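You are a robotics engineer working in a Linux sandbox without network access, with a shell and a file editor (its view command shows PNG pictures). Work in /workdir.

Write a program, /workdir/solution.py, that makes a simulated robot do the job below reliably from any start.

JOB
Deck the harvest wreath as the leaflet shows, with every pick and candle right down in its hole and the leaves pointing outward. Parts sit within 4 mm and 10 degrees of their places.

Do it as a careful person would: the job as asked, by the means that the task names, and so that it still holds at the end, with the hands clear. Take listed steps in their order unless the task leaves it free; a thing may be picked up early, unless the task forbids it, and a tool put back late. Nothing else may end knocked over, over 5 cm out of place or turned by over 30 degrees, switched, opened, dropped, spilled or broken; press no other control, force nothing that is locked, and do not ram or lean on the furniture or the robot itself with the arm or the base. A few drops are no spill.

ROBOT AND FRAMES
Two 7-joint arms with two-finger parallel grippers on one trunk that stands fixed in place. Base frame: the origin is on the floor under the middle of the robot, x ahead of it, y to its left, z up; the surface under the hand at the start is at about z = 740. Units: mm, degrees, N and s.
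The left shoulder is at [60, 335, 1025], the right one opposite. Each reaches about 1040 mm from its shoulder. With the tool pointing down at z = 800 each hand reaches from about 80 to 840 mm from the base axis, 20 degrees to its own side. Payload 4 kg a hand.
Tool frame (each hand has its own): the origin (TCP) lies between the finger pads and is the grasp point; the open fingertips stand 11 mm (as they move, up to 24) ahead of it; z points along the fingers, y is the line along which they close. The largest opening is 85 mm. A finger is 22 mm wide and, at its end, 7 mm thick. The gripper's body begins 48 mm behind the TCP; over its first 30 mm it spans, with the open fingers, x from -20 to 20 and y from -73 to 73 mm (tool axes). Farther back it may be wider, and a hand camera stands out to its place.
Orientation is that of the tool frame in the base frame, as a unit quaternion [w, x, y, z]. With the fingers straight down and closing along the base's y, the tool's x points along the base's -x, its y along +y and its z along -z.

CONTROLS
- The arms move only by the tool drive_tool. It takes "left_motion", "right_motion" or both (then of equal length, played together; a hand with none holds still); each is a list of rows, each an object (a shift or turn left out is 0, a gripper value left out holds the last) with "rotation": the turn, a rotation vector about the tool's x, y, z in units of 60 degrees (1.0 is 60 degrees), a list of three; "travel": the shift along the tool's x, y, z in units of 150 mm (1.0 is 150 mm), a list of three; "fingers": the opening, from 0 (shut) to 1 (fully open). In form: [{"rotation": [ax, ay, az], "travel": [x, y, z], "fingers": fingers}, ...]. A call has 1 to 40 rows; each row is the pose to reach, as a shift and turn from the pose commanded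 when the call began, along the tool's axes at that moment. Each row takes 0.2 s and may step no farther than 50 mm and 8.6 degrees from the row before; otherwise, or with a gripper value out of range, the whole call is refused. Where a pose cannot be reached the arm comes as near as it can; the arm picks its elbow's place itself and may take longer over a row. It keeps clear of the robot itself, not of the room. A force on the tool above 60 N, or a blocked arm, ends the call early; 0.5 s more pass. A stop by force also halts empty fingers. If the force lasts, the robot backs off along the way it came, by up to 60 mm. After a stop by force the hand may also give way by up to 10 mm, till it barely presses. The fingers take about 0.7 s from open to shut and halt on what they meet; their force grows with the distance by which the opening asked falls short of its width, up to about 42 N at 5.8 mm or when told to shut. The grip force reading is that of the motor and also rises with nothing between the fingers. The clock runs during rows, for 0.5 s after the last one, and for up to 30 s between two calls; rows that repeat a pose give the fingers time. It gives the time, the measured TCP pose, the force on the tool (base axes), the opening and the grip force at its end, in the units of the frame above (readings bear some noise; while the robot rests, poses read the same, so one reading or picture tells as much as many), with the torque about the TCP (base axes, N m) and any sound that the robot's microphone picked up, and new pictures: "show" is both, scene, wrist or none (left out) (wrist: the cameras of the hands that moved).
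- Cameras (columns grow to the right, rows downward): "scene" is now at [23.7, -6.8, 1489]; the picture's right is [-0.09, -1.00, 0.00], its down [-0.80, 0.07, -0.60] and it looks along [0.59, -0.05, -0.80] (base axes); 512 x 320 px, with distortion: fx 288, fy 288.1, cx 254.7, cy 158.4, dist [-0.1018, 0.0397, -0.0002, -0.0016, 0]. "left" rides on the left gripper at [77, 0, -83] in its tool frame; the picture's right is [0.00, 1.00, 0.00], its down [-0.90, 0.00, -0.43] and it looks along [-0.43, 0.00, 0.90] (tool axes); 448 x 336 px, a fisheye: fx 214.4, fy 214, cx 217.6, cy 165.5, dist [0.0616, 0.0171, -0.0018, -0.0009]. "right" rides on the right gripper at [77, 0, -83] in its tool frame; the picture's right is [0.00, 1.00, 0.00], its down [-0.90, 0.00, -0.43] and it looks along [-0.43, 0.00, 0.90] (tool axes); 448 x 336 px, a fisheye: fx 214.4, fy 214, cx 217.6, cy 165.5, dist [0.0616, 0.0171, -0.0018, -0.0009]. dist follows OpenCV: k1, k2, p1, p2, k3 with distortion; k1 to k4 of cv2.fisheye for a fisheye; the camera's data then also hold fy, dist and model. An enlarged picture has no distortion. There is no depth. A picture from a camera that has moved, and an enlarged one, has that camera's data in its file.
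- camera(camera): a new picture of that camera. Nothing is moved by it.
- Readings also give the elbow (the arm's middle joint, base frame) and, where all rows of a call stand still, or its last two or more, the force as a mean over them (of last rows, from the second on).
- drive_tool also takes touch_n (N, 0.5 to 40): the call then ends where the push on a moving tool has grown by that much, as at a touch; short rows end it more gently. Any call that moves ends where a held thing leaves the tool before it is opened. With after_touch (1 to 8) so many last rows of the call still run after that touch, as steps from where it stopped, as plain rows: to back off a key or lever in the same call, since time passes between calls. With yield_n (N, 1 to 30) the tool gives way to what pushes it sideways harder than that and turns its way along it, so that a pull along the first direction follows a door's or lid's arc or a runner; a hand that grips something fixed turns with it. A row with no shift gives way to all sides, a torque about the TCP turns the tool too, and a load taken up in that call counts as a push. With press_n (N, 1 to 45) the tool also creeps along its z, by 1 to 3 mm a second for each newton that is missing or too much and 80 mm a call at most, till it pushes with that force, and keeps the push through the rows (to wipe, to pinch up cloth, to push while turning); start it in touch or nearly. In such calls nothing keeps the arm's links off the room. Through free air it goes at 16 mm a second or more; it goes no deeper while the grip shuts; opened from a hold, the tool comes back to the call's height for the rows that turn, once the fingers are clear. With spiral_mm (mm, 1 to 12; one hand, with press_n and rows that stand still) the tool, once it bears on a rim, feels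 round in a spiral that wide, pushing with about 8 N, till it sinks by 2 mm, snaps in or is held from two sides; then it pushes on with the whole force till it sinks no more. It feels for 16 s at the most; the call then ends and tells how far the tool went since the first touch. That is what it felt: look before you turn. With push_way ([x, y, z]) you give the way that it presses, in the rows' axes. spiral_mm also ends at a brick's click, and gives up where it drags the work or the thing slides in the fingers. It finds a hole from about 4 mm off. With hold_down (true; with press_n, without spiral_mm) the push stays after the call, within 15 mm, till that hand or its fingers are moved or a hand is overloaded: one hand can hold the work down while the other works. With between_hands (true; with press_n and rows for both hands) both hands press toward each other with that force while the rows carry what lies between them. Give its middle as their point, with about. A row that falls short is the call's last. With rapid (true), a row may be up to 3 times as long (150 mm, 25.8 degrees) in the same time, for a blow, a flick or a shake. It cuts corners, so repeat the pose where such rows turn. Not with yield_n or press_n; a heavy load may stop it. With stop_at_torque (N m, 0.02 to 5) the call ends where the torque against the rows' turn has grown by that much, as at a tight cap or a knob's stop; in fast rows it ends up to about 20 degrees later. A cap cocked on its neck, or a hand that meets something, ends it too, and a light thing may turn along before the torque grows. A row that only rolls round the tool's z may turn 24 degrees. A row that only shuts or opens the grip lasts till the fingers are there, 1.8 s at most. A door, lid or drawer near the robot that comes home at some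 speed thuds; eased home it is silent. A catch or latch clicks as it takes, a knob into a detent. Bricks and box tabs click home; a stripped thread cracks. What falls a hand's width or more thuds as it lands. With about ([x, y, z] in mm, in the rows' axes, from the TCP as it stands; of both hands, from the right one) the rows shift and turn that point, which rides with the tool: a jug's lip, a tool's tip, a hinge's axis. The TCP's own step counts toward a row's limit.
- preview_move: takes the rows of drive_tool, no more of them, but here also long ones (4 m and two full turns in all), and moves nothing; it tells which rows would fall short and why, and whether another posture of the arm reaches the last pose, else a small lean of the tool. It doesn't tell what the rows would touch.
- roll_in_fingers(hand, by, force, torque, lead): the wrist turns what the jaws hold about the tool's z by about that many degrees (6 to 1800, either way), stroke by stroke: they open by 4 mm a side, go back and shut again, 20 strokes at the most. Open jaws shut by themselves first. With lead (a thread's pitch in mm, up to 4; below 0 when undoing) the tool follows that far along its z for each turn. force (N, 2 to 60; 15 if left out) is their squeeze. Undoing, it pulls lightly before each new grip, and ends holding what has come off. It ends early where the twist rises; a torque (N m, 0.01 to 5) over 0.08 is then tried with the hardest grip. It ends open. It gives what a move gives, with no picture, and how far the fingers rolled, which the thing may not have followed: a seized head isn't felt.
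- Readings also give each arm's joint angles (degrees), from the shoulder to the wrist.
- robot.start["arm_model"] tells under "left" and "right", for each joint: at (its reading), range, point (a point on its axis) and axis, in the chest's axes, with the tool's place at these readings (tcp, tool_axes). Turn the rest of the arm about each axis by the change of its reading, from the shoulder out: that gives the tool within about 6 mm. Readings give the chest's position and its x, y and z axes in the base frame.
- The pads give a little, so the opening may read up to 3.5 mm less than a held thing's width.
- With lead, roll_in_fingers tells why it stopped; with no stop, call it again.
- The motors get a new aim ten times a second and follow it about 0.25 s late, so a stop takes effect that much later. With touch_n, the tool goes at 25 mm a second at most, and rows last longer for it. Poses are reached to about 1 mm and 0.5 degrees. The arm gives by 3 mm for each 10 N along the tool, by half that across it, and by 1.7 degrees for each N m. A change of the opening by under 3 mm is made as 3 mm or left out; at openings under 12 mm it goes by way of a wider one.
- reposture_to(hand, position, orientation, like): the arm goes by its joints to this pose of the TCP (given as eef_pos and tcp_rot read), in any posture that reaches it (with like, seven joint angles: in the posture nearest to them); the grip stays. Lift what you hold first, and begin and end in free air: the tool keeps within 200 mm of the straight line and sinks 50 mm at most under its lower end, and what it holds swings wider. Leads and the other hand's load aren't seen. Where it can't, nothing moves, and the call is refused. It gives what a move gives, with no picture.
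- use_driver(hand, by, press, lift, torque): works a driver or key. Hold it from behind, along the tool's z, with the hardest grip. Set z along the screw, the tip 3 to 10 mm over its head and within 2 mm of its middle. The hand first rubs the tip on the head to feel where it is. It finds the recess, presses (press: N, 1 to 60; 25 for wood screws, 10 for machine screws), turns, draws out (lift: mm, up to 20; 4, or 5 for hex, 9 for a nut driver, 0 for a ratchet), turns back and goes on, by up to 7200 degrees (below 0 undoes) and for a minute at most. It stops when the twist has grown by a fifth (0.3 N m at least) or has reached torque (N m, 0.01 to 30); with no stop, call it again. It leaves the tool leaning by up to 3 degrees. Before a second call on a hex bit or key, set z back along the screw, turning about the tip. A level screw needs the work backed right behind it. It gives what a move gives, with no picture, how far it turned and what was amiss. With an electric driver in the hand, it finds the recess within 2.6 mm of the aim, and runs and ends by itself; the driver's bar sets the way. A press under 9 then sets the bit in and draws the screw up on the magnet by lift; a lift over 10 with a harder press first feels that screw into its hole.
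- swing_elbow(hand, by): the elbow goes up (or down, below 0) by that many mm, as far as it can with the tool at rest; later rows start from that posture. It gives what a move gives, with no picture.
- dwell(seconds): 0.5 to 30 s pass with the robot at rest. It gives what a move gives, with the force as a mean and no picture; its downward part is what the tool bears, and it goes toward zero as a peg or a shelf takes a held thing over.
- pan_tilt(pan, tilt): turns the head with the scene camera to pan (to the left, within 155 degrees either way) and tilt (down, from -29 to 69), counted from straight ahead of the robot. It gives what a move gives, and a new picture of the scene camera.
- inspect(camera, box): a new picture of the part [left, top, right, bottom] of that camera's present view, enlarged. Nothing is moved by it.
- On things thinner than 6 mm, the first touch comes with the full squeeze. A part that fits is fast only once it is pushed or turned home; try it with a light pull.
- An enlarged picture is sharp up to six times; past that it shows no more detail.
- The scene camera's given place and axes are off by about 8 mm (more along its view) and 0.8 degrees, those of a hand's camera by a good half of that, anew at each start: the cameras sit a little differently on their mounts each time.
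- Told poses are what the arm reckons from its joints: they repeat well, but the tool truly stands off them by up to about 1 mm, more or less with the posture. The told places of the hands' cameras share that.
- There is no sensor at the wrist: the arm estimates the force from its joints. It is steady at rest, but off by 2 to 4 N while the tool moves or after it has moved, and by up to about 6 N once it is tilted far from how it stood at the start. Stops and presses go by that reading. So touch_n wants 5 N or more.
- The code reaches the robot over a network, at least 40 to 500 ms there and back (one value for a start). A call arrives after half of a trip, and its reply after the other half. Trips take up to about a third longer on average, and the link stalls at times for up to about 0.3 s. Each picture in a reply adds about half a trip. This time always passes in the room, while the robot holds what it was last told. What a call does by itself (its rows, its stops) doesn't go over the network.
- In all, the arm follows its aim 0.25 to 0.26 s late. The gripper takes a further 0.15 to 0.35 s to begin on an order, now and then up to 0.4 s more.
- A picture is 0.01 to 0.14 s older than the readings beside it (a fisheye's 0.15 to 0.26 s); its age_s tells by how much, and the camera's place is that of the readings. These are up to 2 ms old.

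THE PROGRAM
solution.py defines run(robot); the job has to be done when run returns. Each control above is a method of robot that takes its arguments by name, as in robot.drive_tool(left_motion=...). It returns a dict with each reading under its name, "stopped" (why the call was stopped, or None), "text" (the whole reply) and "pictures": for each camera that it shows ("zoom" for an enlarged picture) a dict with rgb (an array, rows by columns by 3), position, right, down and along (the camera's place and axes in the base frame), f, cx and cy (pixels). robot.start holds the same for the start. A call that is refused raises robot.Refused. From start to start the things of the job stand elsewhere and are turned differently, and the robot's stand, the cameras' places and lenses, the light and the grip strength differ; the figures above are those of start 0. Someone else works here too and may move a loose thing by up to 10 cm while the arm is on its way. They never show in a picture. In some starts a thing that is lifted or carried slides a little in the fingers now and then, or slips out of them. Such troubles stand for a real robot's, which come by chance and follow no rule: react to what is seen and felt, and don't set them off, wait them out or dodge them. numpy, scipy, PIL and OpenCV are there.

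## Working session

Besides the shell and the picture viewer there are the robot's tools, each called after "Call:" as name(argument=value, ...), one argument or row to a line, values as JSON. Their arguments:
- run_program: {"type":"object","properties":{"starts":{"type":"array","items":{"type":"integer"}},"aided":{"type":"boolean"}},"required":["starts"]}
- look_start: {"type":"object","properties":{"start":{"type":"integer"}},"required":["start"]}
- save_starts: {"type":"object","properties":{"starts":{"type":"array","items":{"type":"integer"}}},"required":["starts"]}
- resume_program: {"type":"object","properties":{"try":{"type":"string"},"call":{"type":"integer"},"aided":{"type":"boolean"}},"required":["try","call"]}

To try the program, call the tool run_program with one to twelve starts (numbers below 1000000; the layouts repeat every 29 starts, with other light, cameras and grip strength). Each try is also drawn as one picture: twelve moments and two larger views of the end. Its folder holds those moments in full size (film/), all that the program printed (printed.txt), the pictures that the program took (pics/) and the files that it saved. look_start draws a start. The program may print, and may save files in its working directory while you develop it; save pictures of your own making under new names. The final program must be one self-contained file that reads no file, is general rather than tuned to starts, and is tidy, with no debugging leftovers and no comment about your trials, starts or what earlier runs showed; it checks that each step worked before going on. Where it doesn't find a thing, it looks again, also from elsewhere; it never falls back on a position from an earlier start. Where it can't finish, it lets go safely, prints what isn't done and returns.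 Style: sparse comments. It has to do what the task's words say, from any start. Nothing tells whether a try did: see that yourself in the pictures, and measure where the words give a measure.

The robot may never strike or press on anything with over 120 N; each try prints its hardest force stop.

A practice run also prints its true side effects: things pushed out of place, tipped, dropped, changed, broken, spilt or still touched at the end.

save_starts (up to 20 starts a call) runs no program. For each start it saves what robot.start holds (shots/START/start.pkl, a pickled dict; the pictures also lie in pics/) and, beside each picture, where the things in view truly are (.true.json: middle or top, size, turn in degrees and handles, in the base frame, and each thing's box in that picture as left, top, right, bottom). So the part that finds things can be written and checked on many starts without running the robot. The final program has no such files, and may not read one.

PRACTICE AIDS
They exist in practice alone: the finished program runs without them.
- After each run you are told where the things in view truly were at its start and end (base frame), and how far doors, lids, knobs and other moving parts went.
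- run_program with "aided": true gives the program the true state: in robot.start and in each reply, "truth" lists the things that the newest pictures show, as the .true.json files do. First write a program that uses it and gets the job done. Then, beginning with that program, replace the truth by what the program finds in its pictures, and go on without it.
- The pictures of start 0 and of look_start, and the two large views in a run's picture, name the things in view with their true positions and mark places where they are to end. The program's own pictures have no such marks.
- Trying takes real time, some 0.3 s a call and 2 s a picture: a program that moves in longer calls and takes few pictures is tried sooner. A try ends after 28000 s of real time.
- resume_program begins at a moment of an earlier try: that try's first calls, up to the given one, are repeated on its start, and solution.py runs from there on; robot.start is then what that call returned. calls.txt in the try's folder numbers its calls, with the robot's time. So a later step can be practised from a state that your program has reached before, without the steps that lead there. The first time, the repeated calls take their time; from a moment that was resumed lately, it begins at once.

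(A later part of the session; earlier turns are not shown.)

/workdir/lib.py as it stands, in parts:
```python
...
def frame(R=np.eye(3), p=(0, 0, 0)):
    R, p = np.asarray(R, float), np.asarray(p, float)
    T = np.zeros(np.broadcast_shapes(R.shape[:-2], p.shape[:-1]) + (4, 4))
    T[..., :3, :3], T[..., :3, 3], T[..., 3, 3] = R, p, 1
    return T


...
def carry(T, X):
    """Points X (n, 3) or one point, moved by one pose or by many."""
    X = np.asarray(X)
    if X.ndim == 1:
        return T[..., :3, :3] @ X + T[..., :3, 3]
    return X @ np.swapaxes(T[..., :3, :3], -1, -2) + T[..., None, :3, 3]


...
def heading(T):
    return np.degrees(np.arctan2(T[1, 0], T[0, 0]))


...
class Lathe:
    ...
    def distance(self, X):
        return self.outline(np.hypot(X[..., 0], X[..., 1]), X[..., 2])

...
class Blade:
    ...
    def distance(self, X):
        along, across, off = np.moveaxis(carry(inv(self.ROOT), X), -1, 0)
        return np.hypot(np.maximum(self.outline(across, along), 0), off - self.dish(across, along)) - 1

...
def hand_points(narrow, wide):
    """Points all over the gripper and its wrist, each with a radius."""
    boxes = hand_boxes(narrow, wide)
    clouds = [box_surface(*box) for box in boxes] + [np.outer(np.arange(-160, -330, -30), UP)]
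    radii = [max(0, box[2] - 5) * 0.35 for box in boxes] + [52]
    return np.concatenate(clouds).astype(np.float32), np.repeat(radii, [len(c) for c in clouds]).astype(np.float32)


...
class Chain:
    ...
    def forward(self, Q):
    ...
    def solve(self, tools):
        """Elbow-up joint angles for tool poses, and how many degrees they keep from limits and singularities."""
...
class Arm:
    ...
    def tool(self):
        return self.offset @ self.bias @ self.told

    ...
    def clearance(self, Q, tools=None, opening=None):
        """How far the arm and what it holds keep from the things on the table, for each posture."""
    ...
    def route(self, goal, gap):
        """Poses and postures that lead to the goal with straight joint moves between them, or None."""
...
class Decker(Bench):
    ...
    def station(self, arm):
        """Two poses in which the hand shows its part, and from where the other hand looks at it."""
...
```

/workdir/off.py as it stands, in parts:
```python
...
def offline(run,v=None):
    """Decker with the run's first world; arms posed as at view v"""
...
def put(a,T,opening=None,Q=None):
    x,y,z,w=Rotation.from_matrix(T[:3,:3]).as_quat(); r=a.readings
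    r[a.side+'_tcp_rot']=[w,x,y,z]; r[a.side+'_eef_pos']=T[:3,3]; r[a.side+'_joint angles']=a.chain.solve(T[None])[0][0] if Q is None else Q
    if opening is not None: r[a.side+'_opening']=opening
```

```bash
cd /workdir; cat src/s2_ring.py src/s3_parts.py
```

```text
# ---------------------------------------------------------------- pictures, ring and board

def camera_pose(picture):
    axes = np.array([picture['right'], picture['down'], picture['along']], float).T
    return frame(Rotation.from_matrix(axes).as_matrix(), picture['position'])


TABLE, BOARD, MOSS = (141, 160, 140), (180, 152, 113), (140, 144, 80)


def tones(rgb):
    """Redness, blueness and brightness, on a log scale."""
    r, g, b = np.moveaxis(np.log(np.asarray(rgb, np.float32) + 8), -1, 0)
    return np.stack([r - g, b - g, g], -1)


def balanced(rgb):
    """The picture without its colour cast, judged by the table, the board and the moss."""
    usual, gain = np.array([TABLE, BOARD, MOSS], float), np.ones(3)
    pixels = rgb[::6, ::6].reshape(-1, 3) + 1.0
    for reach in (0.16, 0.1, 0.06, 0.05):
        apart = norm((tones(pixels * gain)[:, None] - tones(usual)) * (1, 1, 0.12), axis=-1)
        plain = apart.min(1) < reach
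        if plain.mean() > 0.05:
            gain = np.median(usual[apart.argmin(1)[plain]] / pixels[plain], 0)
    return (rgb * (1 + (gain / gain.mean() - 1) * (1 - (rgb / 255) ** 6))).astype(np.float32)


class View:
    """An undistorted picture, its camera's pose and where no gripper hides the scene."""

    def __init__(self, rgb, f, centre, pose, open=None):
        self.rgb, self.f, self.centre, self.pose = rgb, f, np.array(centre, float), pose
        self.open = np.ones(rgb.shape[:2], np.uint8) if open is None else open

    @classmethod
    def of(cls, picture, pose):
        return cls(balanced(picture['rgb']), picture['f'], (picture['cx'], picture['cy']), pose)

    def hide_hand(self, tool, opening):
        for lo, hi, _ in hand_boxes(opening, opening)[:11]:
            corners = carry(tool, box_corners(np.subtract(lo, 1), np.add(hi, 1)))
            if self.depth(corners).min() > 5:
                cv2.fillConvexPoly(self.open, cv2.convexHull(self.project(corners).astype(np.int32)), 0)

    def close_up(self, target, radius, grain):
        """The same view turned to the target, with so many mm to a pixel there."""
        n = int(radius / grain)
        near = View(self.rgb, norm(target - self.eye) / grain, (n, n), shift(self.eye) @ pointing(target - self.eye))
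        uv = self.project(self.eye + 500 * near.rays(lattice(*[np.arange(2 * n + 1)] * 2)[..., ::-1]))
        blur = 0.4 * self.f / near.f
        near.rgb = lookup(cv2.GaussianBlur(self.rgb, (0, 0), blur) if blur > 0.6 else self.rgb, uv)
        near.open = (lookup(self.open.astype(np.float32), uv) > 0.99).astype(np.uint8)
        return near

    @property
    def eye(self):
        return self.pose[:3, 3]

    def depth(self, X):
        return (X - self.eye) @ self.pose[:3, 2]

    def project(self, X):
        x = (X - self.eye) @ self.pose[:3, :3]
        return x[..., :2] / np.maximum(x[..., 2:], 1) * self.f + self.centre

    def rays(self, uv):
        return unit(np.concatenate([(uv - self.centre) / self.f, np.ones(uv.shape[:-1] + (1,))], -1) @ self.pose[:3, :3].T)

    def on_plane(self, uv, z):
        d = self.rays(uv)
        return self.eye + d * ((z - self.eye[2]) / d[..., 2:])

    def sample(self, X, image=None):
        return lookup(self.rgb if image is None else image, self.project(X))

    def shows(self, X):
        return self.sample(X, self.open) > 0


def lookup(image, uv):
    flat = uv.reshape(-1, 2).astype(np.float32)
    padded = np.resize(flat, (len(flat) // 1024 + 1, 1024, 2))
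    values = cv2.remap(image, padded, None, cv2.INTER_LINEAR).reshape((-1,) + image.shape[2:])
    return values[:len(flat)].reshape(uv.shape[:-1] + image.shape[2:])


def is_moss(rgb):
    r, g, b = np.moveaxis(rgb, -1, 0)
    return (r < 1.1 * g) & (r > 0.7 * g) & (b < 0.72 * g) & (g > 35)


def spot_ring(view, around, reach):
    """The middle of the ring's green top, or None."""
    steps = np.arange(-reach - 150, reach + 150, 2.0)
    X = lattice(around[0] + steps, around[1] + steps, [around[2]])[:, :, 0]
    moss = is_moss(view.sample(X)).astype(np.float32)
    r = norm(lattice(np.arange(-146, 147, 2), np.arange(-146, 147, 2)), axis=-1)
    band, beside = np.abs(r - 102) < 19, np.abs(np.abs(r - 102) - 35) < 9
    score = cv2.filter2D(moss, -1, band / band.sum() - beside / beside.sum(), borderType=cv2.BORDER_CONSTANT)
    return X[np.unravel_index(score.argmax(), score.shape)] if score.max() > 0.2 else None


def find_rim(view, centre, radius, reach):
    """The middle of a hole's brass rim in the ring's top plane, or None."""
    spokes = circle(40)
    if view.shows(centre + spokes * radius).mean() < 0.4:
        return None
    steps = np.arange(-reach, reach + 0.1, 0.6)
    tries = centre + lattice(steps, steps, [0]).reshape(-1, 1, 3)

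    def on_rim(centres):
        outside, inside = view.sample(centres + spokes * (radius + 1.6)), view.sample(centres + spokes * (radius - 1.1))
        step = (inside - outside) / (outside[..., 1:2] + 10)
        brass = (step[..., 0] - step[..., 1] > 0.06) | (step[..., 0] > 0.15)
        return is_moss(outside) & brass & (step[..., 0] > -0.2)

    centre = tries[cv2.GaussianBlur(on_rim(tries).sum(1).astype(np.float32).reshape(len(steps), -1), (0, 0), 0.8).argmax(), 0]
    radii = radius + np.arange(-1.1, 1.51, 0.1)
    for _ in range(3):
        good = spokes[on_rim(centre)]
        if len(good) < 20:
            return None
        slope = norm(np.gradient(view.sample(centre + good[:, None] * radii[:, None]), axis=1), axis=2) ** 4 + 1e-9
        edge = (slope * radii).sum(1) / slope.sum(1)
        fit = least_squares(lambda x: np.r_[good[:, :2] @ x[:2] + x[2] - edge, x[2] - radius], (0, 0, radius),
                            loss='soft_l1', f_scale=0.1)
        centre = centre + (*fit.x[:2], 0)
    return centre if np.median(np.abs(fit.fun)) < 0.25 and abs(fit.x[2] - radius) < 0.9 else None


def find_rims(view, ring, holes, reach):
    found = {i: find_rim(view, (ring @ HOLES[i])[:3, 3], RIMS[i], reach) for i in holes}
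    holes = [i for i in found if found[i] is not None]
    return holes, np.array([found[i] for i in holes])


def find_ring(view, ring, holes, reach):
    """Those of these empty holes that show in a view of the whole ring, and their middles."""
    middle = spot_ring(view, ring[:3, 3], reach)
    if middle is None:
        return [], []
    rings = shift(middle) @ spin(2, heading(ring) + np.arange(-45, 45, 0.5))
    inner = np.concatenate([carry(HOLES[i], circle(12) * RIMS[i] * k) for i in holes for k in (0.15, 0.4)])
    light = view.sample(carry(rings, inner))[..., 1].mean(1)
    darkest = [i for i in np.argsort(light) if light[i] == light[max(i - 20, 0):i + 21].min()]
    return max((find_rims(view, rings[i], holes, 6) for i in darkest[:4]), key=lambda found: len(found[0]))


def adjust_ring(ring, holes, centres):
    """The ring moved in its plane so that these holes lie at these centres."""
    def posed(x):
        return shift((x[0], x[1], 0)) @ ring @ spin(2, x[2])

    def misses(x):
        return np.r_[((posed(x) @ HOLES[holes])[:, :2, 3] - centres[:, :2]).ravel(), 0.2 * x[2]]

    return posed(least_squares(misses, np.zeros(3), loss='soft_l1', f_scale=0.3).x)


def calibrate(sightings, ring):
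    """From rims seen in several views: the ring's pose, the camera's error on its mount and the worst miss."""
    def unpack(x):
        return level(*x[:4]), frame(turn(x[7:]), x[4:7])

    def misses(x):
        posed, error = unpack(x)
        out = [0.6 * (x[2] - RING_TOP), 0.12 * x[4:7], 1.2 * x[7:]]
        for view, holes, uv in sightings:
            seen = carry(inv(view.pose @ error), (posed @ HOLES[holes])[:, :3, 3])
            miss = seen[:, :2] - (uv - view.centre) / view.f * seen[:, 2:]
            out += [3 * (miss - miss.mean(0)).ravel(), 2 * miss.mean(0)]
        return np.hstack(out)

    start = np.r_[ring[:3, 3], heading(ring), np.zeros(6)]
    start = least_squares(misses, start, loss='soft_l1').x
    fit = least_squares(misses, start, loss='cauchy', f_scale=1.5)
    return *unpack(fit.x), np.abs(fit.fun[7:]).max() / 2


def surfaces(view):
    """Masks of the table, of wood and of paper."""
    red, blue, light = np.moveaxis(tones(cv2.blur(view.rgb, (3, 3))), -1, 0)
    masks = (red < -0.04) & (blue > -0.3), (red > 0.06) & (red < 0.3) & (blue < -0.2), (red > -0.02) & (blue > -0.2) & (light > 4.8)
    return [(mask * view.open).astype(np.float32) for mask in masks]


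def align(views, borders, pose, points, normals, thickness):
    """The pose slid over the table till these edge points lie where each view's border map falls from 1 to -1."""
    for reach in (50, 20, 8, 5):
        P, N, s = carry(pose, points), normals @ pose[:3, :3].T, np.linspace(-reach, reach, 41)
        rows, offsets = [], []
        for view, border in zip(views, borders):
            edge = P - np.outer(((view.eye - P) * N).sum(1) > 0, thickness * UP)
            side = view.sample(edge[:, None] + N[:, None] * s[:, None], border)
            crossing = np.cumsum(side, 1).argmax(1)
            near = np.take_along_axis(side, np.clip(crossing[:, None] + (-6, -2, 3, 7), 0, 40), 1)
            good = near @ (1, 1, -1, -1) > 3
            rows.append(np.c_[normals[:, :2], np.cross(points, normals)[:, 2] * np.pi / 180][good])
            offsets.append(s[crossing[good]] + reach / 40)
        rows, offsets = np.concatenate(rows), np.concatenate(offsets)
        if len(rows) < 20:
            return None
        x = least_squares(lambda x: np.r_[rows @ x - offsets, 0.01 * x], np.zeros(3), loss='soft_l1', f_scale=0.5).x
        pose = pose @ level(x[0], x[1], 0, x[2])
    return pose


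def find_board(views, board):
    borders = [wood - table for table, wood, _ in map(surfaces, views)]
    (a, b), t = BOARD_SIZE, np.linspace(-0.95, 0.95, 40)[:, None]
    sides = [((a, 0, 0), (0, b, 0)), ((-a, 0, 0), (0, b, 0)), ((0, b, 0), (a, 0, 0)), ((0, -b, 0), (a, 0, 0))]
    points = np.concatenate([middle + t * along for middle, along in sides])
    return align(views, borders, board, points, np.repeat(unit([middle for middle, _ in sides]), 40, 0), BOARD_THICK)


def find_leaflet(views, leaflet):
    """The middle of the leaflet's foot, or None."""
    borders = [paper - table for table, _, paper in map(surfaces, views)]
    across = np.outer(np.arange(-320, 321, 4), (0, 1, 0))
    leaflet = align(views, borders, leaflet, across[20:-20:2], np.tile((-1, 0, 0), (len(across[20:-20:2]), 1)), 0)
    if leaflet is None:
        return None
    margin = carry(leaflet @ spin(1, LEAFLET_LEAN), across + 4 * UP)
    paper = np.sign(sum(view.sample(margin, border) for view, border in zip(views, borders)))
    return leaflet @ shift(across[np.convolve(paper, np.ones(int(LEAFLET_SIZE[0] / 2)), 'same').argmax()])


# ---------------------------------------------------------------- parts in pictures

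# Each material from its shadow to its highlight, and how far it strays in redness and blueness.
SHADES = {
    'orange': ([(105, 52, 13), (200, 105, 31), (235, 156, 76), (255, 195, 115)], (0.07, 0.12)),
    'white': ([(110, 96, 72), (199, 183, 154), (230, 227, 212), (255, 255, 250)], (0.03, 0.045)),
    'stem': ([(45, 38, 18), (108, 95, 55), (160, 148, 98)], (0.1, 0.16)),
    'cone': ([(25, 14, 6), (59, 40, 26), (115, 83, 58), (170, 126, 92)], (0.055, 0.065)),
    'red': ([(110, 38, 25), (199, 71, 47), (226, 98, 62), (250, 135, 105)], (0.12, 0.11)),
    'yellow': ([(120, 88, 22), (226, 174, 58), (250, 212, 85), (255, 248, 135)], (0.06, 0.13)),
    'sleeve': ([(45, 31, 21), (89, 64, 47), (141, 102, 79), (175, 130, 100)], (0.035, 0.035)),
    'wax': ([(95, 70, 33), (163, 128, 67), (213, 176, 100), (250, 228, 145), (255, 254, 205)], (0.04, 0.06)),
    'pin': ([(80, 63, 42), (201, 170, 124), (250, 220, 165), (255, 245, 200)], (0.035, 0.04)),
    'rack': ([(80, 58, 32), (125, 93, 56), (229, 191, 131), (255, 228, 166), (255, 248, 190)], (0.035, 0.05)),
    'table': ([(30, 35, 28), TABLE, (190, 210, 190)], (0.03, 0.03)),
    'moss': ([(30, 32, 17), MOSS, (175, 180, 105)], (0.03, 0.05)),
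}
TONE_FIRST, TONE_STEP, TONE_BINS = np.array([-0.4, -1.9, 2.2]), np.array([0.025, 0.035, 0.1]), (76, 64, 38)
SURE = 2.5


def tone_bins(rgb):
    index = np.round((tones(rgb) - TONE_FIRST) / TONE_STEP).astype(int)
    return np.ravel_multi_index(np.moveaxis(index, -1, 0), TONE_BINS, mode='clip')


def density(bins, spread):
    counts = np.bincount(bins.ravel(), minlength=np.prod(TONE_BINS)).reshape(TONE_BINS).astype(np.float32)
    return gaussian_filter(counts / max(bins.size, 1), spread / TONE_STEP, mode='constant').ravel()


@lru_cache(maxsize=None)
def material(colour):
    shades, spread = SHADES[colour]
    run = np.concatenate([np.geomspace(a, b, 40) for a, b in zip(shades, shades[1:])])
    return density(tone_bins(run), np.array([*spread, 0.12]))


def odds_maps(view, colours, context):
    """For each material, the log odds that a pixel shows it rather than what the context shows."""
    bins = tone_bins(view.rgb)
    usual = density(bins[(view.open > 0) & context], np.array([0.025, 0.035, 0.1])) + 1e-5
    maps = {}
    for colour in colours:
        others = 0.02 * sum(material(other) for other in SHADES if other != colour)
        odds = np.clip(np.log((material(colour) + 5e-7) / (usual + others)), -SURE, SURE)
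        maps[colour] = odds[bins] * view.open
    return maps


class Sight:
    """A close-up of one part, ready for comparing it with the part's shape."""

    def __init__(self, view, shape, middle, grain, slack=0.3):
        self.view, self.shape, self.grain, self.slack = view.close_up(middle, shape.radius + 22, grain), shape, grain, slack
        apart = norm(lattice(*[np.arange(len(self.view.rgb))] * 2) - self.view.centre, axis=-1) * grain
        maps = odds_maps(self.view, [p.colour for p in shape.pieces], apart > shape.radius + 3)
        self.odds = [maps[p.colour] for p in shape.pieces]
        self.stack = np.array([np.zeros_like(self.odds[0])] + self.odds)

    def outlines(self, pose, sunk):
        """The pieces' outlines from the farthest to the nearest; what is sunk in a hole is left out."""
        eye = (self.view.eye - pose[:3, 3]) @ pose[:3, :3]
        for i, piece in sorted(enumerate(self.shape.pieces), key=lambda item: item[1].nearness(eye)):
            if piece.vertices[-1, 2] > sunk + 4:
                X = carry(pose, np.maximum(piece.vertices, (-99, -99, sunk)))
                uv = self.view.project(X)
                order = cv2.convexHull(uv.astype(np.float32), returnPoints=False)[:, 0] if piece.convex else slice(None)
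                yield i, X[order], uv[order]

    def paint(self, outlines):
        labels = np.zeros(self.view.open.shape, np.uint8)
        for i, _, uv in outlines:
            cv2.fillPoly(labels, [(uv * 8).astype(np.int32)], i + 1, shift=3)
        return labels.ravel()

    def evidence(self, pose, sunk):
        """The odds summed over the part's picture, per square mm."""
        labels = self.paint(self.outlines(pose, sunk))
        inside = np.flatnonzero(labels)
        return self.stack.reshape(len(self.stack), -1)[labels[inside], inside].sum() * self.grain ** 2

    def edges(self, pose, sunk, reach):
        """Points of the outline with their normals, and how far (mm) and how surely the true edge lies from them."""
        outlines = list(self.outlines(pose, sunk))
        labels, found = self.paint(outlines).reshape(self.view.open.shape), []
        layer = np.zeros(5, np.float32)
        layer[[i + 1 for i, _, _ in outlines]] = np.arange(len(outlines)) + 1
        layers, s = layer[labels], np.linspace(-reach, reach, 25)
        for rank, (i, X, uv) in enumerate(outlines, 1):
            X, step = np.r_[X, X[:1]], np.roll(uv, -1, 0) - uv
            run = np.r_[0, np.cumsum(norm(step, axis=1))] * self.grain
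            at = np.arange(0.6, run[-1], 1.5)
            side = np.searchsorted(run, at) - 1
            P = X[side] + (X[side + 1] - X[side]) * ((at - run[side]) / np.diff(run)[side])[:, None]
            normals = unit(step[side, ::-1] * (1, -1)) * np.sign(cv2.contourArea(uv.astype(np.float32), True))
            lines = self.view.project(P)[:, None] + normals[:, None] * np.r_[s, -0.9, 1.2][:, None] / self.grain
            within, beyond = lookup(layers, lines[:, -2:]).T
            keep = (within == rank) & (beyond <= rank - 1) & (lookup(self.view.open, lines[:, -2:]).min(1) > 0)
            lines = lines[keep, :-2]
            if not len(lines):
                continue
            odds, seen = lookup(self.odds[i], lines), lookup(self.view.open, lines)
            slope = norm(np.gradient(lookup(self.view.rgb, lines), axis=1), axis=2) * seen
            score = (np.cumsum(odds, 1) - odds / 2) * 0.3 + 3 * slope / (slope.max(1, keepdims=True) + 6 * reach / 4)
            weights = np.exp(score - score.max(1, keepdims=True))
            weights /= weights.sum(1, keepdims=True)
            offset = weights @ s
            doubt = np.sqrt(np.maximum(weights @ s ** 2 - offset ** 2, 0)) + 9 * np.maximum(np.abs(offset) - 0.8 * reach, 0)
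            found.append((P[keep], normals[keep], offset, np.hypot(doubt, self.shape.pieces[i].rough), np.full(len(offset), i)))
        return [np.concatenate(column) for column in zip(*found)] if found else None


def refine(sights, pose, sunk=0.0, reaches=(7, 5, 4, 3, 2.5, 2, 2), trust=None):
    """The pose at which the part's outlines lie on the edges in all sights, and the share that does in each.

    With trust (three mm, three degrees) the first pose counts as a measurement that is so good.
    """
    shape = sights[0].shape
    shares, drift = np.zeros(len(sights)), np.zeros(6 + 2 * len(sights))
    spread = np.r_[(5, 5, 5, 8.6, 8.6, 8.6) if trust is None else trust] * np.repeat((1, np.pi / 180), 3)
    prior = np.diag(1 / np.r_[spread, np.repeat([sight.slack for sight in sights], 2)] ** 2)
    for reach in reaches:
        middle, rows, misses, sigmas = carry(pose, shape.middle if trust is None else shape.anchor), [], [], []
        for k, sight in enumerate(sights):
            edges = sight.edges(pose, sunk, reach)
            if edges is not None:
                X, normals, offset, sigma, _ = edges
                view = sight.view
                x = carry(inv(view.pose), X)
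                push = np.c_[normals, -(normals * x[:, :2]).sum(1) / x[:, 2]] @ view.pose[:3, :3].T * (view.f * sight.grain / x[:, 2:])
                row = np.zeros((len(X), 6 + 2 * len(sights)))
                row[:, :6], row[:, 6 + 2 * k:8 + 2 * k] = np.c_[push, np.cross(X - middle, push)], normals
                rows.append(row), misses.append(offset), sigmas.append(sigma)
                shares[k] = np.mean((np.abs(offset) < 0.7 + sigma) & (sigma < 1.3))
        if not rows:
            break
        J, miss, sigma = map(np.concatenate, (rows, misses, sigmas))
        step = np.zeros(J.shape[1])
        for k in range(4):
            weights = 0.1 / sigma ** 2 / (1 + ((miss - J @ step) / (sigma + reach / (2 + 3 * k))) ** 2) ** 2
            step = np.linalg.solve(J.T @ (J * weights[:, None]) + prior, J.T @ (weights * miss) - prior @ drift)
        if trust is not None:
            drift[:6] += step[:6]
        pose = frame(turn(np.degrees(step[3:6])), middle + step[:3]) @ shift(-middle) @ pose
    return pose, shares


@lru_cache(maxsize=None)
def orientations(is_round):
    if is_round:
        return pointing(directions(260))
    return (pointing(directions(110))[:, None] @ spin(2, np.arange(0, 360, 20.0))).reshape(-1, 4, 4)


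def spot_parts(views, kinds, world):
    """For each kind, the places where several views show its colour, the likeliest first."""
    X = carry(world.board, lattice(np.arange(-480, 300, 5), np.arange(-640, 640, 5), np.arange(-6, 76, 5))).astype(np.float32)
    seen, votes = np.zeros(X.shape[:3], np.float32), np.zeros((len(kinds),) + X.shape[:3], np.float32)
    for view in views:
        shown = view.shows(X)
        if not shown.any():
            continue
        uv, scale = view.project(X[shown]), view.f / np.median(view.depth(X[shown]))
        maps = odds_maps(view, [SHAPES[kind].pieces[0].colour for kind in kinds], True)
        seen += shown
        for kind, odds, vote in zip(kinds, maps.values(), votes):
            vote[shown] += np.log(lookup(cv2.GaussianBlur((odds > 0.3).astype(np.float32), (0, 0), SHAPES[kind].blob * scale), uv) + 0.03)
    for kind, vote in zip(kinds, votes):
        score = np.exp(vote / np.maximum(seen, 1)) * (seen > 1)
        peaks = (score > 0.25) & (score == maximum_filter(score, 5))
        spots = X[peaks][np.argsort(-score[peaks])].astype(float)
        bulk = -SHAPES[kind].distance(SHAPES[kind].middle[None])[0]
        yield kind, spots[(world.fixed_distance(spots) > bulk - 7) & (world.leaflet_distance(spots) > 6)]


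def best_views(views, middle, radius):
    """Up to four views that show this ball whole, sharply and from different sides."""
    shown = {view: view.shows(middle + radius * directions(30)).mean() for view in views}
    left, chosen = [view for view in views if shown[view] > 0.55], []
    while left and len(chosen) < 4:
        def worth(view):
            apart = min([angle(view.eye - middle, other.eye - middle) for other in chosen] + [35])
            return shown[view] ** 4 * (apart + 8) * np.sqrt(view.f / view.depth(middle))
        chosen.append(max(left, key=worth))
        left.remove(chosen[-1])
    return [view for i, view in enumerate(chosen) if i < 2 or shown[view] > 0.8]


def centred(sights, middle):
    """The point that lies in the middle of the part's colour in all sights."""
    for _ in range(4):
        A, b = 0.01 * np.eye(3), 0.01 * middle
        for sight in sights:
            uv = np.argwhere(sight.odds[0] > 0.3)[:, ::-1]
            weights = np.exp(-(norm(uv - sight.view.project(middle), axis=1) * sight.grain / 24) ** 4)
            if weights.sum() > 20:
                ray = sight.view.rays(weights @ uv / weights.sum())
                across = np.eye(3) - np.outer(ray, ray)
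                A, b = A + across, b + across @ sight.view.eye
        middle = np.linalg.solve(A, b)
    return middle


def fit_part(views, kind, middle, world, guesses=()):
    """The part of this kind that best explains the views near that place, or None."""
    shape = SHAPES[kind]
    views = best_views(views, middle, 0.8 * shape.radius)
    if len(views) < 2:
        return None
    coarse = [Sight(view, shape, middle, 1.3) for view in views]
    if not shape.round:
        middle = centred(coarse, middle)
    poses = shift(middle) @ orientations(shape.round) @ shift(-shape.middle)
    poses = poses[world.fixed_distance(carry(poses, shape.surface[::9]).reshape(-1, 3)).reshape(len(poses), -1).min(1) > -11]
    scores = np.array([sum(sight.evidence(pose, 0) for sight in coarse) for pose in poses])
    starts = list(guesses) + world.seats_near(shape, middle)
    for _ in range(4 if shape.round else 7):
        if len(poses) and scores.max() > 0:
            starts.append(poses[scores.argmax()])
            other = shape.turned_by(poses, starts[-1]) > 35
            poses, scores = poses[other], scores[other]
    fine = [Sight(view, shape, middle, 0.5) for view in views]
    fits = [judged(fine, kind, refine(fine, pose, world.sunk(pose))[0], world) for pose in starts]
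    return max(fits, key=lambda part: part.evidence, default=None)


def judged(sights, kind, pose, world):
    """The part at this pose, with how well the pictures and the things around it bear that out."""
    sunk, surface = world.sunk(pose), SHAPES[kind].surface
    pose, shares = refine(sights, pose, sunk, (2,))
    gap = world.fixed_distance(carry(pose, surface[surface[:, 2] > (sunk + 3 if sunk else -1)])).min()
    astray = max(-gap - 2.5, 0) + (0 if sunk else max(gap - 4, 0))
    evidence = np.mean([sight.evidence(pose, sunk) for sight in sights]) / SURE + 400 * shares.mean() - 25 * astray
    return Part(kind, pose, shares.mean(), evidence)
```

```bash
cd /workdir; cat sm.py show.sh off.py ed.py sf.py; ls runs; ls runs/014_start60; source show.sh; show 014_start60 255 310 200
```

```text
# compact summary of runs: sm.py 014 [-v]
import sys,glob,pickle,re,numpy as np
PAT=['orange','red','beeswax','pine','white','yellow','beeswax','pine']*2
Z=dict(orange=783,white=783,red=785,yellow=785,pine=789,beeswax=797)
def judge(things):
    seen={}
    for t in things: seen[(t['name'],tuple(np.round(np.array(t['centre'])/3)))]=t
    T=list(seen.values()); r=[t for t in T if 'ring' in t['name']][0]
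    yaw=(r['yaw']+45)%90-45; bad=[]; yaws=[]; worst=0; skipped=0
    for h,k in enumerate(PAT):
        a=yaw-22.5*h; leaf=k in('red','yellow'); rad=120.5 if leaf else 102
        p=np.array(r['centre'][:2])+rad*np.array([np.cos(np.radians(a)),np.sin(np.radians(a))])
        c=[t for t in T if t['name'].startswith(k)]
        t=min(c,key=lambda t:np.linalg.norm(t['centre'][:2]-p)); e=np.linalg.norm(t['centre'][:2]-p); dz=t['centre'][2]-Z[k]
        ye=(t['yaw']+90-a+180)%360-180 if leaf else 0
        if leaf: yaws.append('%d/%d'%(round(ye),t['tilt']))
        worst=max(worst,abs(dz))
        if k=='pine' and e>60 and len(c)==3 and not skipped: skipped=1; continue
        if e>4 or abs(dz)>2.5 or np.hypot(ye,t['tilt'])>9.5: bad.append(f'{k}{h}:e{e:.0f} dz{dz:.0f} yaw{ye:.0f} t{t["tilt"]}')
    return ('OK ' if not bad else 'BAD '+';'.join(bad))+' leaves '+' '.join(yaws)+' dz %d ring %s'%(worst,r['centre'][:2])
for d in sorted(glob.glob(f'runs/{sys.argv[1]}*'),key=lambda d:int(d.split('start')[1])):
    try: L=open(d+'/dbg.txt').read().splitlines()
    except: print(d,'no dbg'); continue
    n=lambda s:sum(s in l for l in L); s=int(d.split('start')[1])
    try: fin=pickle.load(open(d+'/log.pkl','rb'))['final']; j=judge([t for f in fin for t in f])
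    except Exception as e: j='?'
    print(f'{s}(L{s%29}) t{L[-1].split()[0]} pick{n("PICK")} rest{n("lay down")} meas{n(" measure")} miss{sum(" insert" in l and l[0]!="#" for l in L)} reseat{n("RESEAT")} trouble{n("TROUBLE")} lost{n("ring lost")} |',j,'|',open(d+'/printed.txt').read().strip().splitlines()[-1][:60])
    if '-v' in sys.argv:
        for l in L:
            if l[0]!='#' and re.search(r'TROUBLE|RESEAT| insert|  stop|ring at|rims|reposture| own| seat',l): print('    ',re.sub(r' +',' ',re.sub(r' c *\d+ ',' ',l))[:130])
show () 
{ 
    awk -v a=$2 -v b=$3 '{t=$1; sub("#","",t); if (t=="") t=$2; if (t+0>=a && t+0<=b) print}' runs/$1/dbg.txt | sed 's/  */ /g' | cut -c1-${4:-170}
}
from sf import *
np.set_printoptions(precision=1,suppress=True,linewidth=200)
class Rb: pass
def offline(run,v=None):
    """Decker with the run's first world; arms posed as at view v"""
    s=int(run.split('start')[1]); L=runlog(run)
    rb=Rb(); rb.start=pickle.load(open(f'shots/{s%29}/start.pkl','rb')); d=Decker(rb)
    w0=L['w0']; w=World(w0['ring']); w.board=w0['board']; w.leaflet=w0['leaflet']; w.leaflet_width=215; w.parts=[Part(k,p) for k,p in w0['parts']]; d.use(w)
    if v is not None:
        e=L['log'][v]
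        for a in d.arms: put(a,e['tool'] if a.side==e['side'] else e['other'],e['opening'] if a.side==e['side'] else e['oopening'])
    return d,L
def put(a,T,opening=None,Q=None):
    x,y,z,w=Rotation.from_matrix(T[:3,:3]).as_quat(); r=a.readings
    r[a.side+'_tcp_rot']=[w,x,y,z]; r[a.side+'_eef_pos']=T[:3,3]; r[a.side+'_joint angles']=a.chain.solve(T[None])[0][0] if Q is None else Q
    if opening is not None: r[a.side+'_opening']=opening
def sub(f,a,b):
    f=f if '.' in f else [p for p in __import__('glob').glob('src/*.py') if f in p][0]
    s=open(f).read(); assert s.count(a)==1,(f,a,s.count(a)); open(f,'w').write(s.replace(a,b))
# show fits / views of a run: sf.py run f:1-5,9 v:3,4 [cols] [size]
from ld import *
import sys
def unj(d):
    return View(cv2.imdecode(d['jpg'],1).astype(np.float32),d['f'],d['centre'],d['pose'],cv2.imdecode(d['open'],0))
def rng(t):
    o=[]
    for a in t.split(','):
        b=list(map(int,a.split('-'))); o+=range(b[0],b[-1]+1)
    return o
def runlog(r): return pickle.load(open(glob.glob(f'runs/{r}')[0]+'/log.pkl','rb'))
if __name__=='__main__':
    L=runlog(sys.argv[1]); ims=[];lab=[]; num=[int(a) for a in sys.argv[2:] if ':' not in a]; cols,size=(num+[6,250][len(num):])
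    for a in sys.argv[2:]:
        if ':' not in a: continue
        for i in rng(a[2:]):
            e=L['fits' if a[0]=='f' else 'log'][i]; v=unj(e['view']); k=size/max(v.rgb.shape[:2])
            im=bgr(v.rgb); 
            im=cv2.resize(im,None,fx=k,fy=k,interpolation=cv2.INTER_CUBIC if k>1 else cv2.INTER_AREA)
            cs,_=cv2.findContours(cv2.resize(v.open,im.shape[1::-1],interpolation=0),cv2.RETR_LIST,cv2.CHAIN_APPROX_NONE); cv2.drawContours(im,cs,-1,(0,0,255),1)
            if a[0]=='f': draw(im,v,Part(e['kind'],e['pose']),e['sunk'],scale=k)
            ims.append(im); lab.append(f"{a[0]}{i} {e['tag']}")
    montage(ims,'v/a.png',cols,labels=lab)
003_start0
004_start0
005_start0
006_start0
007_start0
008_start29
008_start30
009_start29
009_start33
010_start30
010_start31
010_start32
010_start34
010_start35
010_start37
010_start38
010_start39
010_start40
010_start51
010_start54
010_start56
011_start29
011_start38
012_start29
012_start38
012_start40
012_start51
013_start8
014_start59
014_start60
014_start61
014_start62
014_start63
014_start64
014_start65
014_start66
014_start67
014_start68
015_start60
calls.txt
dbg.txt
end.jpg
film
film.png
leaflet.jpg
log.pkl
pics
printed.txt
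solution.py
# 260 c 18 v34 f12 confirm white 1.00 [0.7 0.19 0.42] 0.53
 260 c 19 v34 f12 PICK orange [ 458.07 -243.11 771.63] 0.00 right 10.00 [23.28] direct
# 274 c 19 v35 f13 confirm orange 1.00 [-0.42 0. 0.13] 0.01
# 280 c 19 v35 f13 grip 36.70 [0.6 0.9 1.6] [ 0.29 0.18 -0.07]
 292 c 20 v35 f13 stop left stopped in row 6 (left hand): the force on the tool passed its limit at 60 N (the readings [480.26 133.99 788.05]
 294 c 20 v35 f13 TROUBLE the left arm was stopped on its way
# 307 c 20 v35 f13 stop right stopped in row 2 (right hand): the force on the tool changed by as much as was asked; the [397.04 -25.4 799.7 ]
```

```bash
cd /workdir; ls -la runs/015_start60; cat runs/015_start60/printed.txt | head -30; diff runs/015_start60/solution.py solution.py | head -30; grep -n "" runs/014_start60/calls.txt | awk -F: '$1>0' | sed -n '1,3p'; awk '{print}' runs/014_start60/calls.txt | grep -n -E " 2(7[5-9]|8[0-9]|9[0-9])\." | head -30
```

```text
total 1488
drwxr-xr-x  3 agent agent    4096 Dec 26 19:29 .
drwxr-xr-x 41 agent agent    4096 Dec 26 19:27 ..
-rw-r--r--  1 agent agent    2851 Jan  1  1970 calls.txt
drwxr-xr-x  2 agent agent    4096 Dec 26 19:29 film
-rw-r--r--  1 agent agent 1497486 Jan  1  1970 film.png
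-rw-r--r--  1 agent agent     805 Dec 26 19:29 printed.txt
-rw-r--r--  1 agent agent      54 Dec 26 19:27 solution.py
t: 291.9
left_eef_pos: [479.9, 134.0, 787.3]
left_tcp_rot: [0.327, 0.864, -0.383, -0.001]
left_contact_force: [11.7, -6.0, 7.0]
left_ft_torque: [-0.05, 0.0, -0.69]
left_opening: 50.7
left_grasp_force: 0.1
left_joint angles: [-18.2, 56.7, -34.3, 95.1, -10.7, 47.3, 50.3]
left_elbow: [390.1, 445.1, 1258.9]
right_eef_pos: [390.0, -0.4, 879.3]
right_tcp_rot: [-0.002, 0.708, 0.706, 0.001]
right_contact_force: [-2.8, 0.1, 1.3]
right_ft_torque: [0.18, -0.18, 0.08]
right_opening: 36.7
right_grasp_force: 33.4
right_joint angles: [37.8, 32.1, -10.4, 96.6, 6.8, 51.9, 39.1]
right_elbow: [239.0, -198.0, 1382.0]
left joints allow a turn about the tool's z of: [190.0, -270.0]
chest position: [0.0, -0.2, 1024.9]
chest axes: [[1.0, 0.0, 0.0], [0.0, 1.0, 0.0002], [0.0, -0.0002, 1.0]]
head pan, tilt: [-2.7, 53.6]
0a1,1801
> """Decks the harvest wreath: pumpkins, pine cones, leaves, then candles."""
> import itertools
> from functools import lru_cache
> 
> import cv2
> import numpy as np
> from scipy.ndimage import gaussian_filter, maximum_filter
> from scipy.optimize import least_squares
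> from scipy.spatial.transform import Rotation
> 
> # ---------------------------------------------------------------- geometry
> 
> UP = np.array([0.0, 0.0, 1.0])
> norm = np.linalg.norm
> 
> 
> def unit(v):
>     v = np.asarray(v, float)
>     return v / np.maximum(norm(v, axis=-1, keepdims=True), 1e-9)
> 
> 
> def turn(degrees):
>     return Rotation.from_rotvec(np.asarray(degrees, float), degrees=True).as_matrix()
> 
> 
> def frame(R=np.eye(3), p=(0, 0, 0)):
>     R, p = np.asarray(R, float), np.asarray(p, float)
>     T = np.zeros(np.broadcast_shapes(R.shape[:-2], p.shape[:-1]) + (4, 4))
>     T[..., :3, :3], T[..., :3, 3], T[..., 3, 3] = R, p, 1
1:1 1.6 s drive_tool
2:2 3.3 s drive_tool
3:3 3.5 s inspect
136:136 275.6 s drive_tool
137:137 278.3 s drive_tool
138:138 280.4 s drive_tool
139:139 281.8 s drive_tool
140:140 286.0 s drive_tool
141:141 288.4 s drive_tool
142:142 291.9 s drive_tool
143:143 293.7 s drive_tool
144:144 295.6 s drive_tool
145:145 298.1 s drive_tool
```

```bash
cd /workdir; cat > /tmp/a.py <<'E'
from off import *
d,L=offline('014_start60',34)
left,right=d.arms
print('left',left.tool[:3,3],left.joints,'right',right.tool[:3,3])
for v in (30,31,32,33,34):
    e=L['log'][v]; print(v,e['t'],e['side'],e['tag'],e['tool'][:3,3],e['other'][:3,3],e['opening'],e['oopening'])
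Qs=np.array([-18.2, 56.7, -34.3, 95.1, -10.7, 47.3, 50.3])
T=left.chain.forward(Qs[None])[0][0]; print(T)
print('clear at stop',left.clearance(Qs[None],opening=50.7))
print(d.world.board[:3,3],heading(d.world.board),d.world.ring[:3,3])
put(right,frame(Rotation.from_quat((0.708,0.706,0.001,-0.002)).as_matrix(),(390,-0.4,879.3)),36.7,np.array([37.8, 32.1, -10.4, 96.6, 6.8, 51.9, 39.1]))
tools,post=d.station(right); print(post); Qp,r=left.chain.solve(post[None]); print(Qp,r,left.clearance(Qp))
print(left.route(post,8))
pts,rad=hand_points(51,51); X=carry(T,pts); dd=d.world.distance(X)-rad; i=dd.argmin(); print(pts[i],X[i],dd[i])
E
export OMP_NUM_THREADS=1; python3 /tmp/a.py 2>&1 || (cp /tmp/a.py a_tmp.py; python3 a_tmp.py)
```

```text
left [603.4  87.4 871.3] [  6.4  52.4 -39.   67.8  33.   69.2 -52.2] right [ 443.5 -243.9  853. ]
30 236.5 left own_sight [390.2   0.1 879.2] [ 386.2 -142.   836.2] 36.7 85.0
31 247.4 left insert [603.4  87.4 894.2] [ 386.2 -142.   836.2] 36.7 85.0
32 247.4 left own_sight [603.4  87.4 894.2] [ 386.2 -142.   836.2] 36.7 85.0
33 259.8 left confirm [603.3  87.4 871.2] [ 386.2 -142.   836.2] 51.3 85.0
34 274.0 right confirm [ 443.5 -243.9  853. ] [603.4  87.4 871.3] 51.3 51.3
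[[  0.7  -0.7  -0.3 479.3]
 [ -0.7  -0.5  -0.6 134.7]
 [  0.2   0.6  -0.8 787.2]
 [  0.    0.    0.    1. ]]
clear at stop [-13.4]
[605.1 -15.6 749.5] -0.035233765340633674 [605.2 -15.2 775.5]
[[  0.5  -0.9   0.  353.1]
 [ -0.4  -0.2  -0.9 135.5]
 [  0.8   0.5  -0.4 849.1]
 [  0.    0.    0.    1. ]]
[[-54.3  70.2 -54.5 132.3 -36.8  18.9 113.6]] [9.7] [32.]
[(array([[  1. ,   0.1,   0. , 603.4],
       [  0.1,  -1. ,  -0. ,  87.4],
       [  0. ,   0. ,  -1. , 971.3],
       [  0. ,   0. ,   0. ,   1. ]]), array([  7.1,  47.6, -41.5,  57.8,  30.3,  82.8, -48.8])), (array([[  0.5,  -0.9,   0. , 353.1],
       [ -0.4,  -0.2,  -0.9, 135.5],
       [  0.8,   0.5,  -0.4, 849.1],
       [  0. ,   0. ,   0. ,   1. ]]), array([-54.3,  70.2, -54.5, 132.3, -36.8,  18.9, 113.6]))]
[  6.7 -71.  -48. ] [543.  192.3 786.4] -13.400000095367432
```

View /workdir/runs/015_start60/film.png

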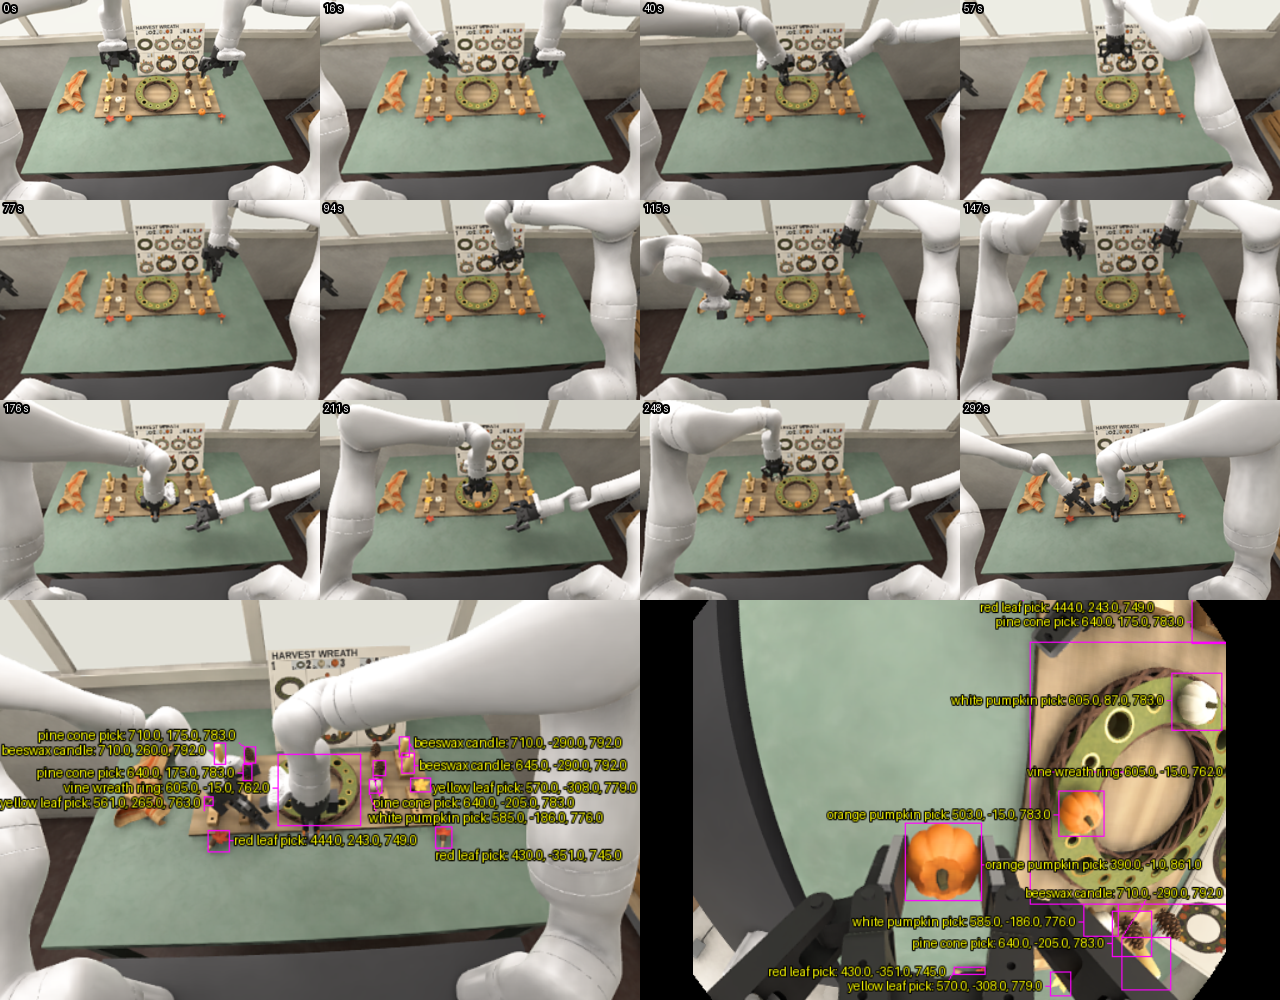

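```bash
cd /workdir; grep -h -B3 -A2 "refused" runs/014_start*/dbg.txt | sed 's/  */ /g' | cut -c1-330; grep -h refused runs/014*/printed.txt | cut -c1-400; cp solution.py /tmp/sol_keep.py; cp runs/015_start60/solution.py solution.py; cat solution.py
```

```text
# 969 c 50 v124 f71 own 1.00 0.42 0.96 [ 1.2 -0.57 0.33]
 974 c 50 v124 f71 insert 14 3.68 [0.04 0.31] [-0.7 1. 8.3]
# 980 c 50 v125 f72 confirm candle 0.91 [-0.44 0.33 0.64] 1.40
 980 c 50 v125 f72 TROUBLE the left arm refused a move (row 3 steps farther than a row can; nothing moved)
# 992 c 51 v128 f72 seat orange 8 [0.15 0.62 0. ] 0.99
# 992 c 51 v128 f72 seat white 12 [0.25 0.5 0. ] 0.89
--
# 23 c 2 v3 f0 reposture left True [ 94. 41. 47. 103. 23. 30. -110.] [ 34. 45. -49. 100. 83. 76. -151.]
 81 c 4 v13 f0 TROUBLE the right arm refused a move (row 5 steps farther than a row can; nothing moved)
# 114 c 4 v19 f0 reposture left True [-57. 56. -75. 103. 42. 33. 73.] [-44. 37. -42. 104. -21. 28. 127.]
 119 c 12 v20 f0 set up [619.3 -31.83 775.76] 1.99 16 [ 0.26 -0.32 0.36] [-0.71 -0.47 0.35] [-0.1 0.52 0.1 ] [ 0.1 -0.52 -0.1 ]
def run(robot):
    print(robot.start['text'][:1500])
```

Call:
resume_program(
  try="014_start60",
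  call=141,
)

```text
start 60: the program ran to its end; ended at 288 s after 0 calls; force stops 0; side effects: wreath gourd is still touched; picture: runs/016_start60/film.png
truly, at the start (base frame, mm): vine wreath ring middle [605.0, -15.0, 762.0], turned -90.0 degrees; beeswax candle middle [645.0, 260.0, 792.0], turned -90.0 degrees; red leaf pick middle [444.0, 243.0, 749.0], turned -131.0 degrees; orange pumpkin pick middle [439.0, 135.0, 766.0], turned -156.0 degrees; pine cone pick middle [640.0, 175.0, 783.0], turned -90.0 degrees; beeswax candle middle [710.0, 260.0, 792.0], turned -90.0 degrees; yellow leaf pick middle [561.0, 262.0, 772.0], turned 173.0 degrees; white pumpkin pick middle [549.0, 194.0, 776.0], turned -30.0 degrees; pine cone pick middle [710.0, 175.0, 783.0], turned -90.0 degrees; beeswax candle middle [645.0, -290.0, 792.0], turned -90.0 degrees; red leaf pick middle [430.0, -351.0, 745.0], turned -107.0 degrees; orange pumpkin pick middle [458.0, -243.0, 766.0], turned -126.0 degrees; pine cone pick middle [640.0, -205.0, 783.0], turned -90.0 degrees; beeswax candle middle [710.0, -290.0, 792.0], turned -90.0 degrees; yellow leaf pick middle [570.0, -308.0, 779.0], turned -180.0 degrees; white pumpkin pick middle [585.0, -186.0, 777.0], turned -115.0 degrees
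truly, at the end (base frame, mm): vine wreath ring middle [605.0, -15.0, 762.0], turned -90.0 degrees; beeswax candle middle [645.0, 260.0, 792.0], turned -90.0 degrees; red leaf pick middle [444.0, 243.0, 749.0], turned -131.0 degrees; orange pumpkin pick middle [503.0, -15.0, 783.0], turned -76.0 degrees; pine cone pick middle [640.0, 175.0, 783.0], turned -90.0 degrees; beeswax candle middle [710.0, 260.0, 792.0], turned -90.0 degrees; yellow leaf pick middle [561.0, 265.0, 763.0], turned 173.0 degrees; white pumpkin pick middle [605.0, 87.0, 783.0], turned 53.0 degrees; pine cone pick middle [710.0, 175.0, 783.0], turned -90.0 degrees; beeswax candle middle [645.0, -290.0, 792.0], turned -90.0 degrees; red leaf pick middle [430.0, -351.0, 745.0], turned -107.0 degrees; orange pumpkin pick middle [390.0, -1.0, 861.0], turned -40.0 degrees; pine cone pick middle [640.0, -205.0, 783.0], turned -90.0 degrees; beeswax candle middle [710.0, -290.0, 792.0], turned -90.0 degrees; yellow leaf pick middle [570.0, -308.0, 779.0], turned -180.0 degrees; white pumpkin pick middle [585.0, -186.0, 776.0], turned -115.0 degrees
t: 288.4
left_eef_pos: [603.4, 87.2, 916.5]
left_tcp_rot: [0.002, 0.998, 0.064, 0.013]
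left_contact_force: [1.3, 0.2, -0.6]
left_ft_torque: [-0.18, 0.18, -0.06]
left_opening: 51.3
left_grasp_force: 0.1
left_joint angles: [25.2, 43.6, 2.0, 65.5, -0.9, 69.5, -30.8]
left_elbow: [325.1, 211.1, 1328.9]
right_eef_pos: [390.0, -0.3, 879.3]
right_tcp_rot: [-0.001, 0.708, 0.706, 0.0]
right_contact_force: [-0.7, -0.9, 0.7]
right_ft_torque: [0.23, 0.06, 0.05]
right_opening: 36.7
right_grasp_force: 33.4
right_joint angles: [37.8, 32.1, -10.4, 96.6, 6.8, 51.9, 39.1]
right_elbow: [239.0, -198.0, 1382.0]
left joints allow a turn about the tool's z of: [230.0, -170.0]
chest position: [0.0, 0.0, 1024.9]
chest axes: [[1.0, 0.0, 0.0], [0.0, 1.0, 0.0], [0.0, 0.0, 1.0]]
head pan, tilt: [-2.7, 53.6]
```

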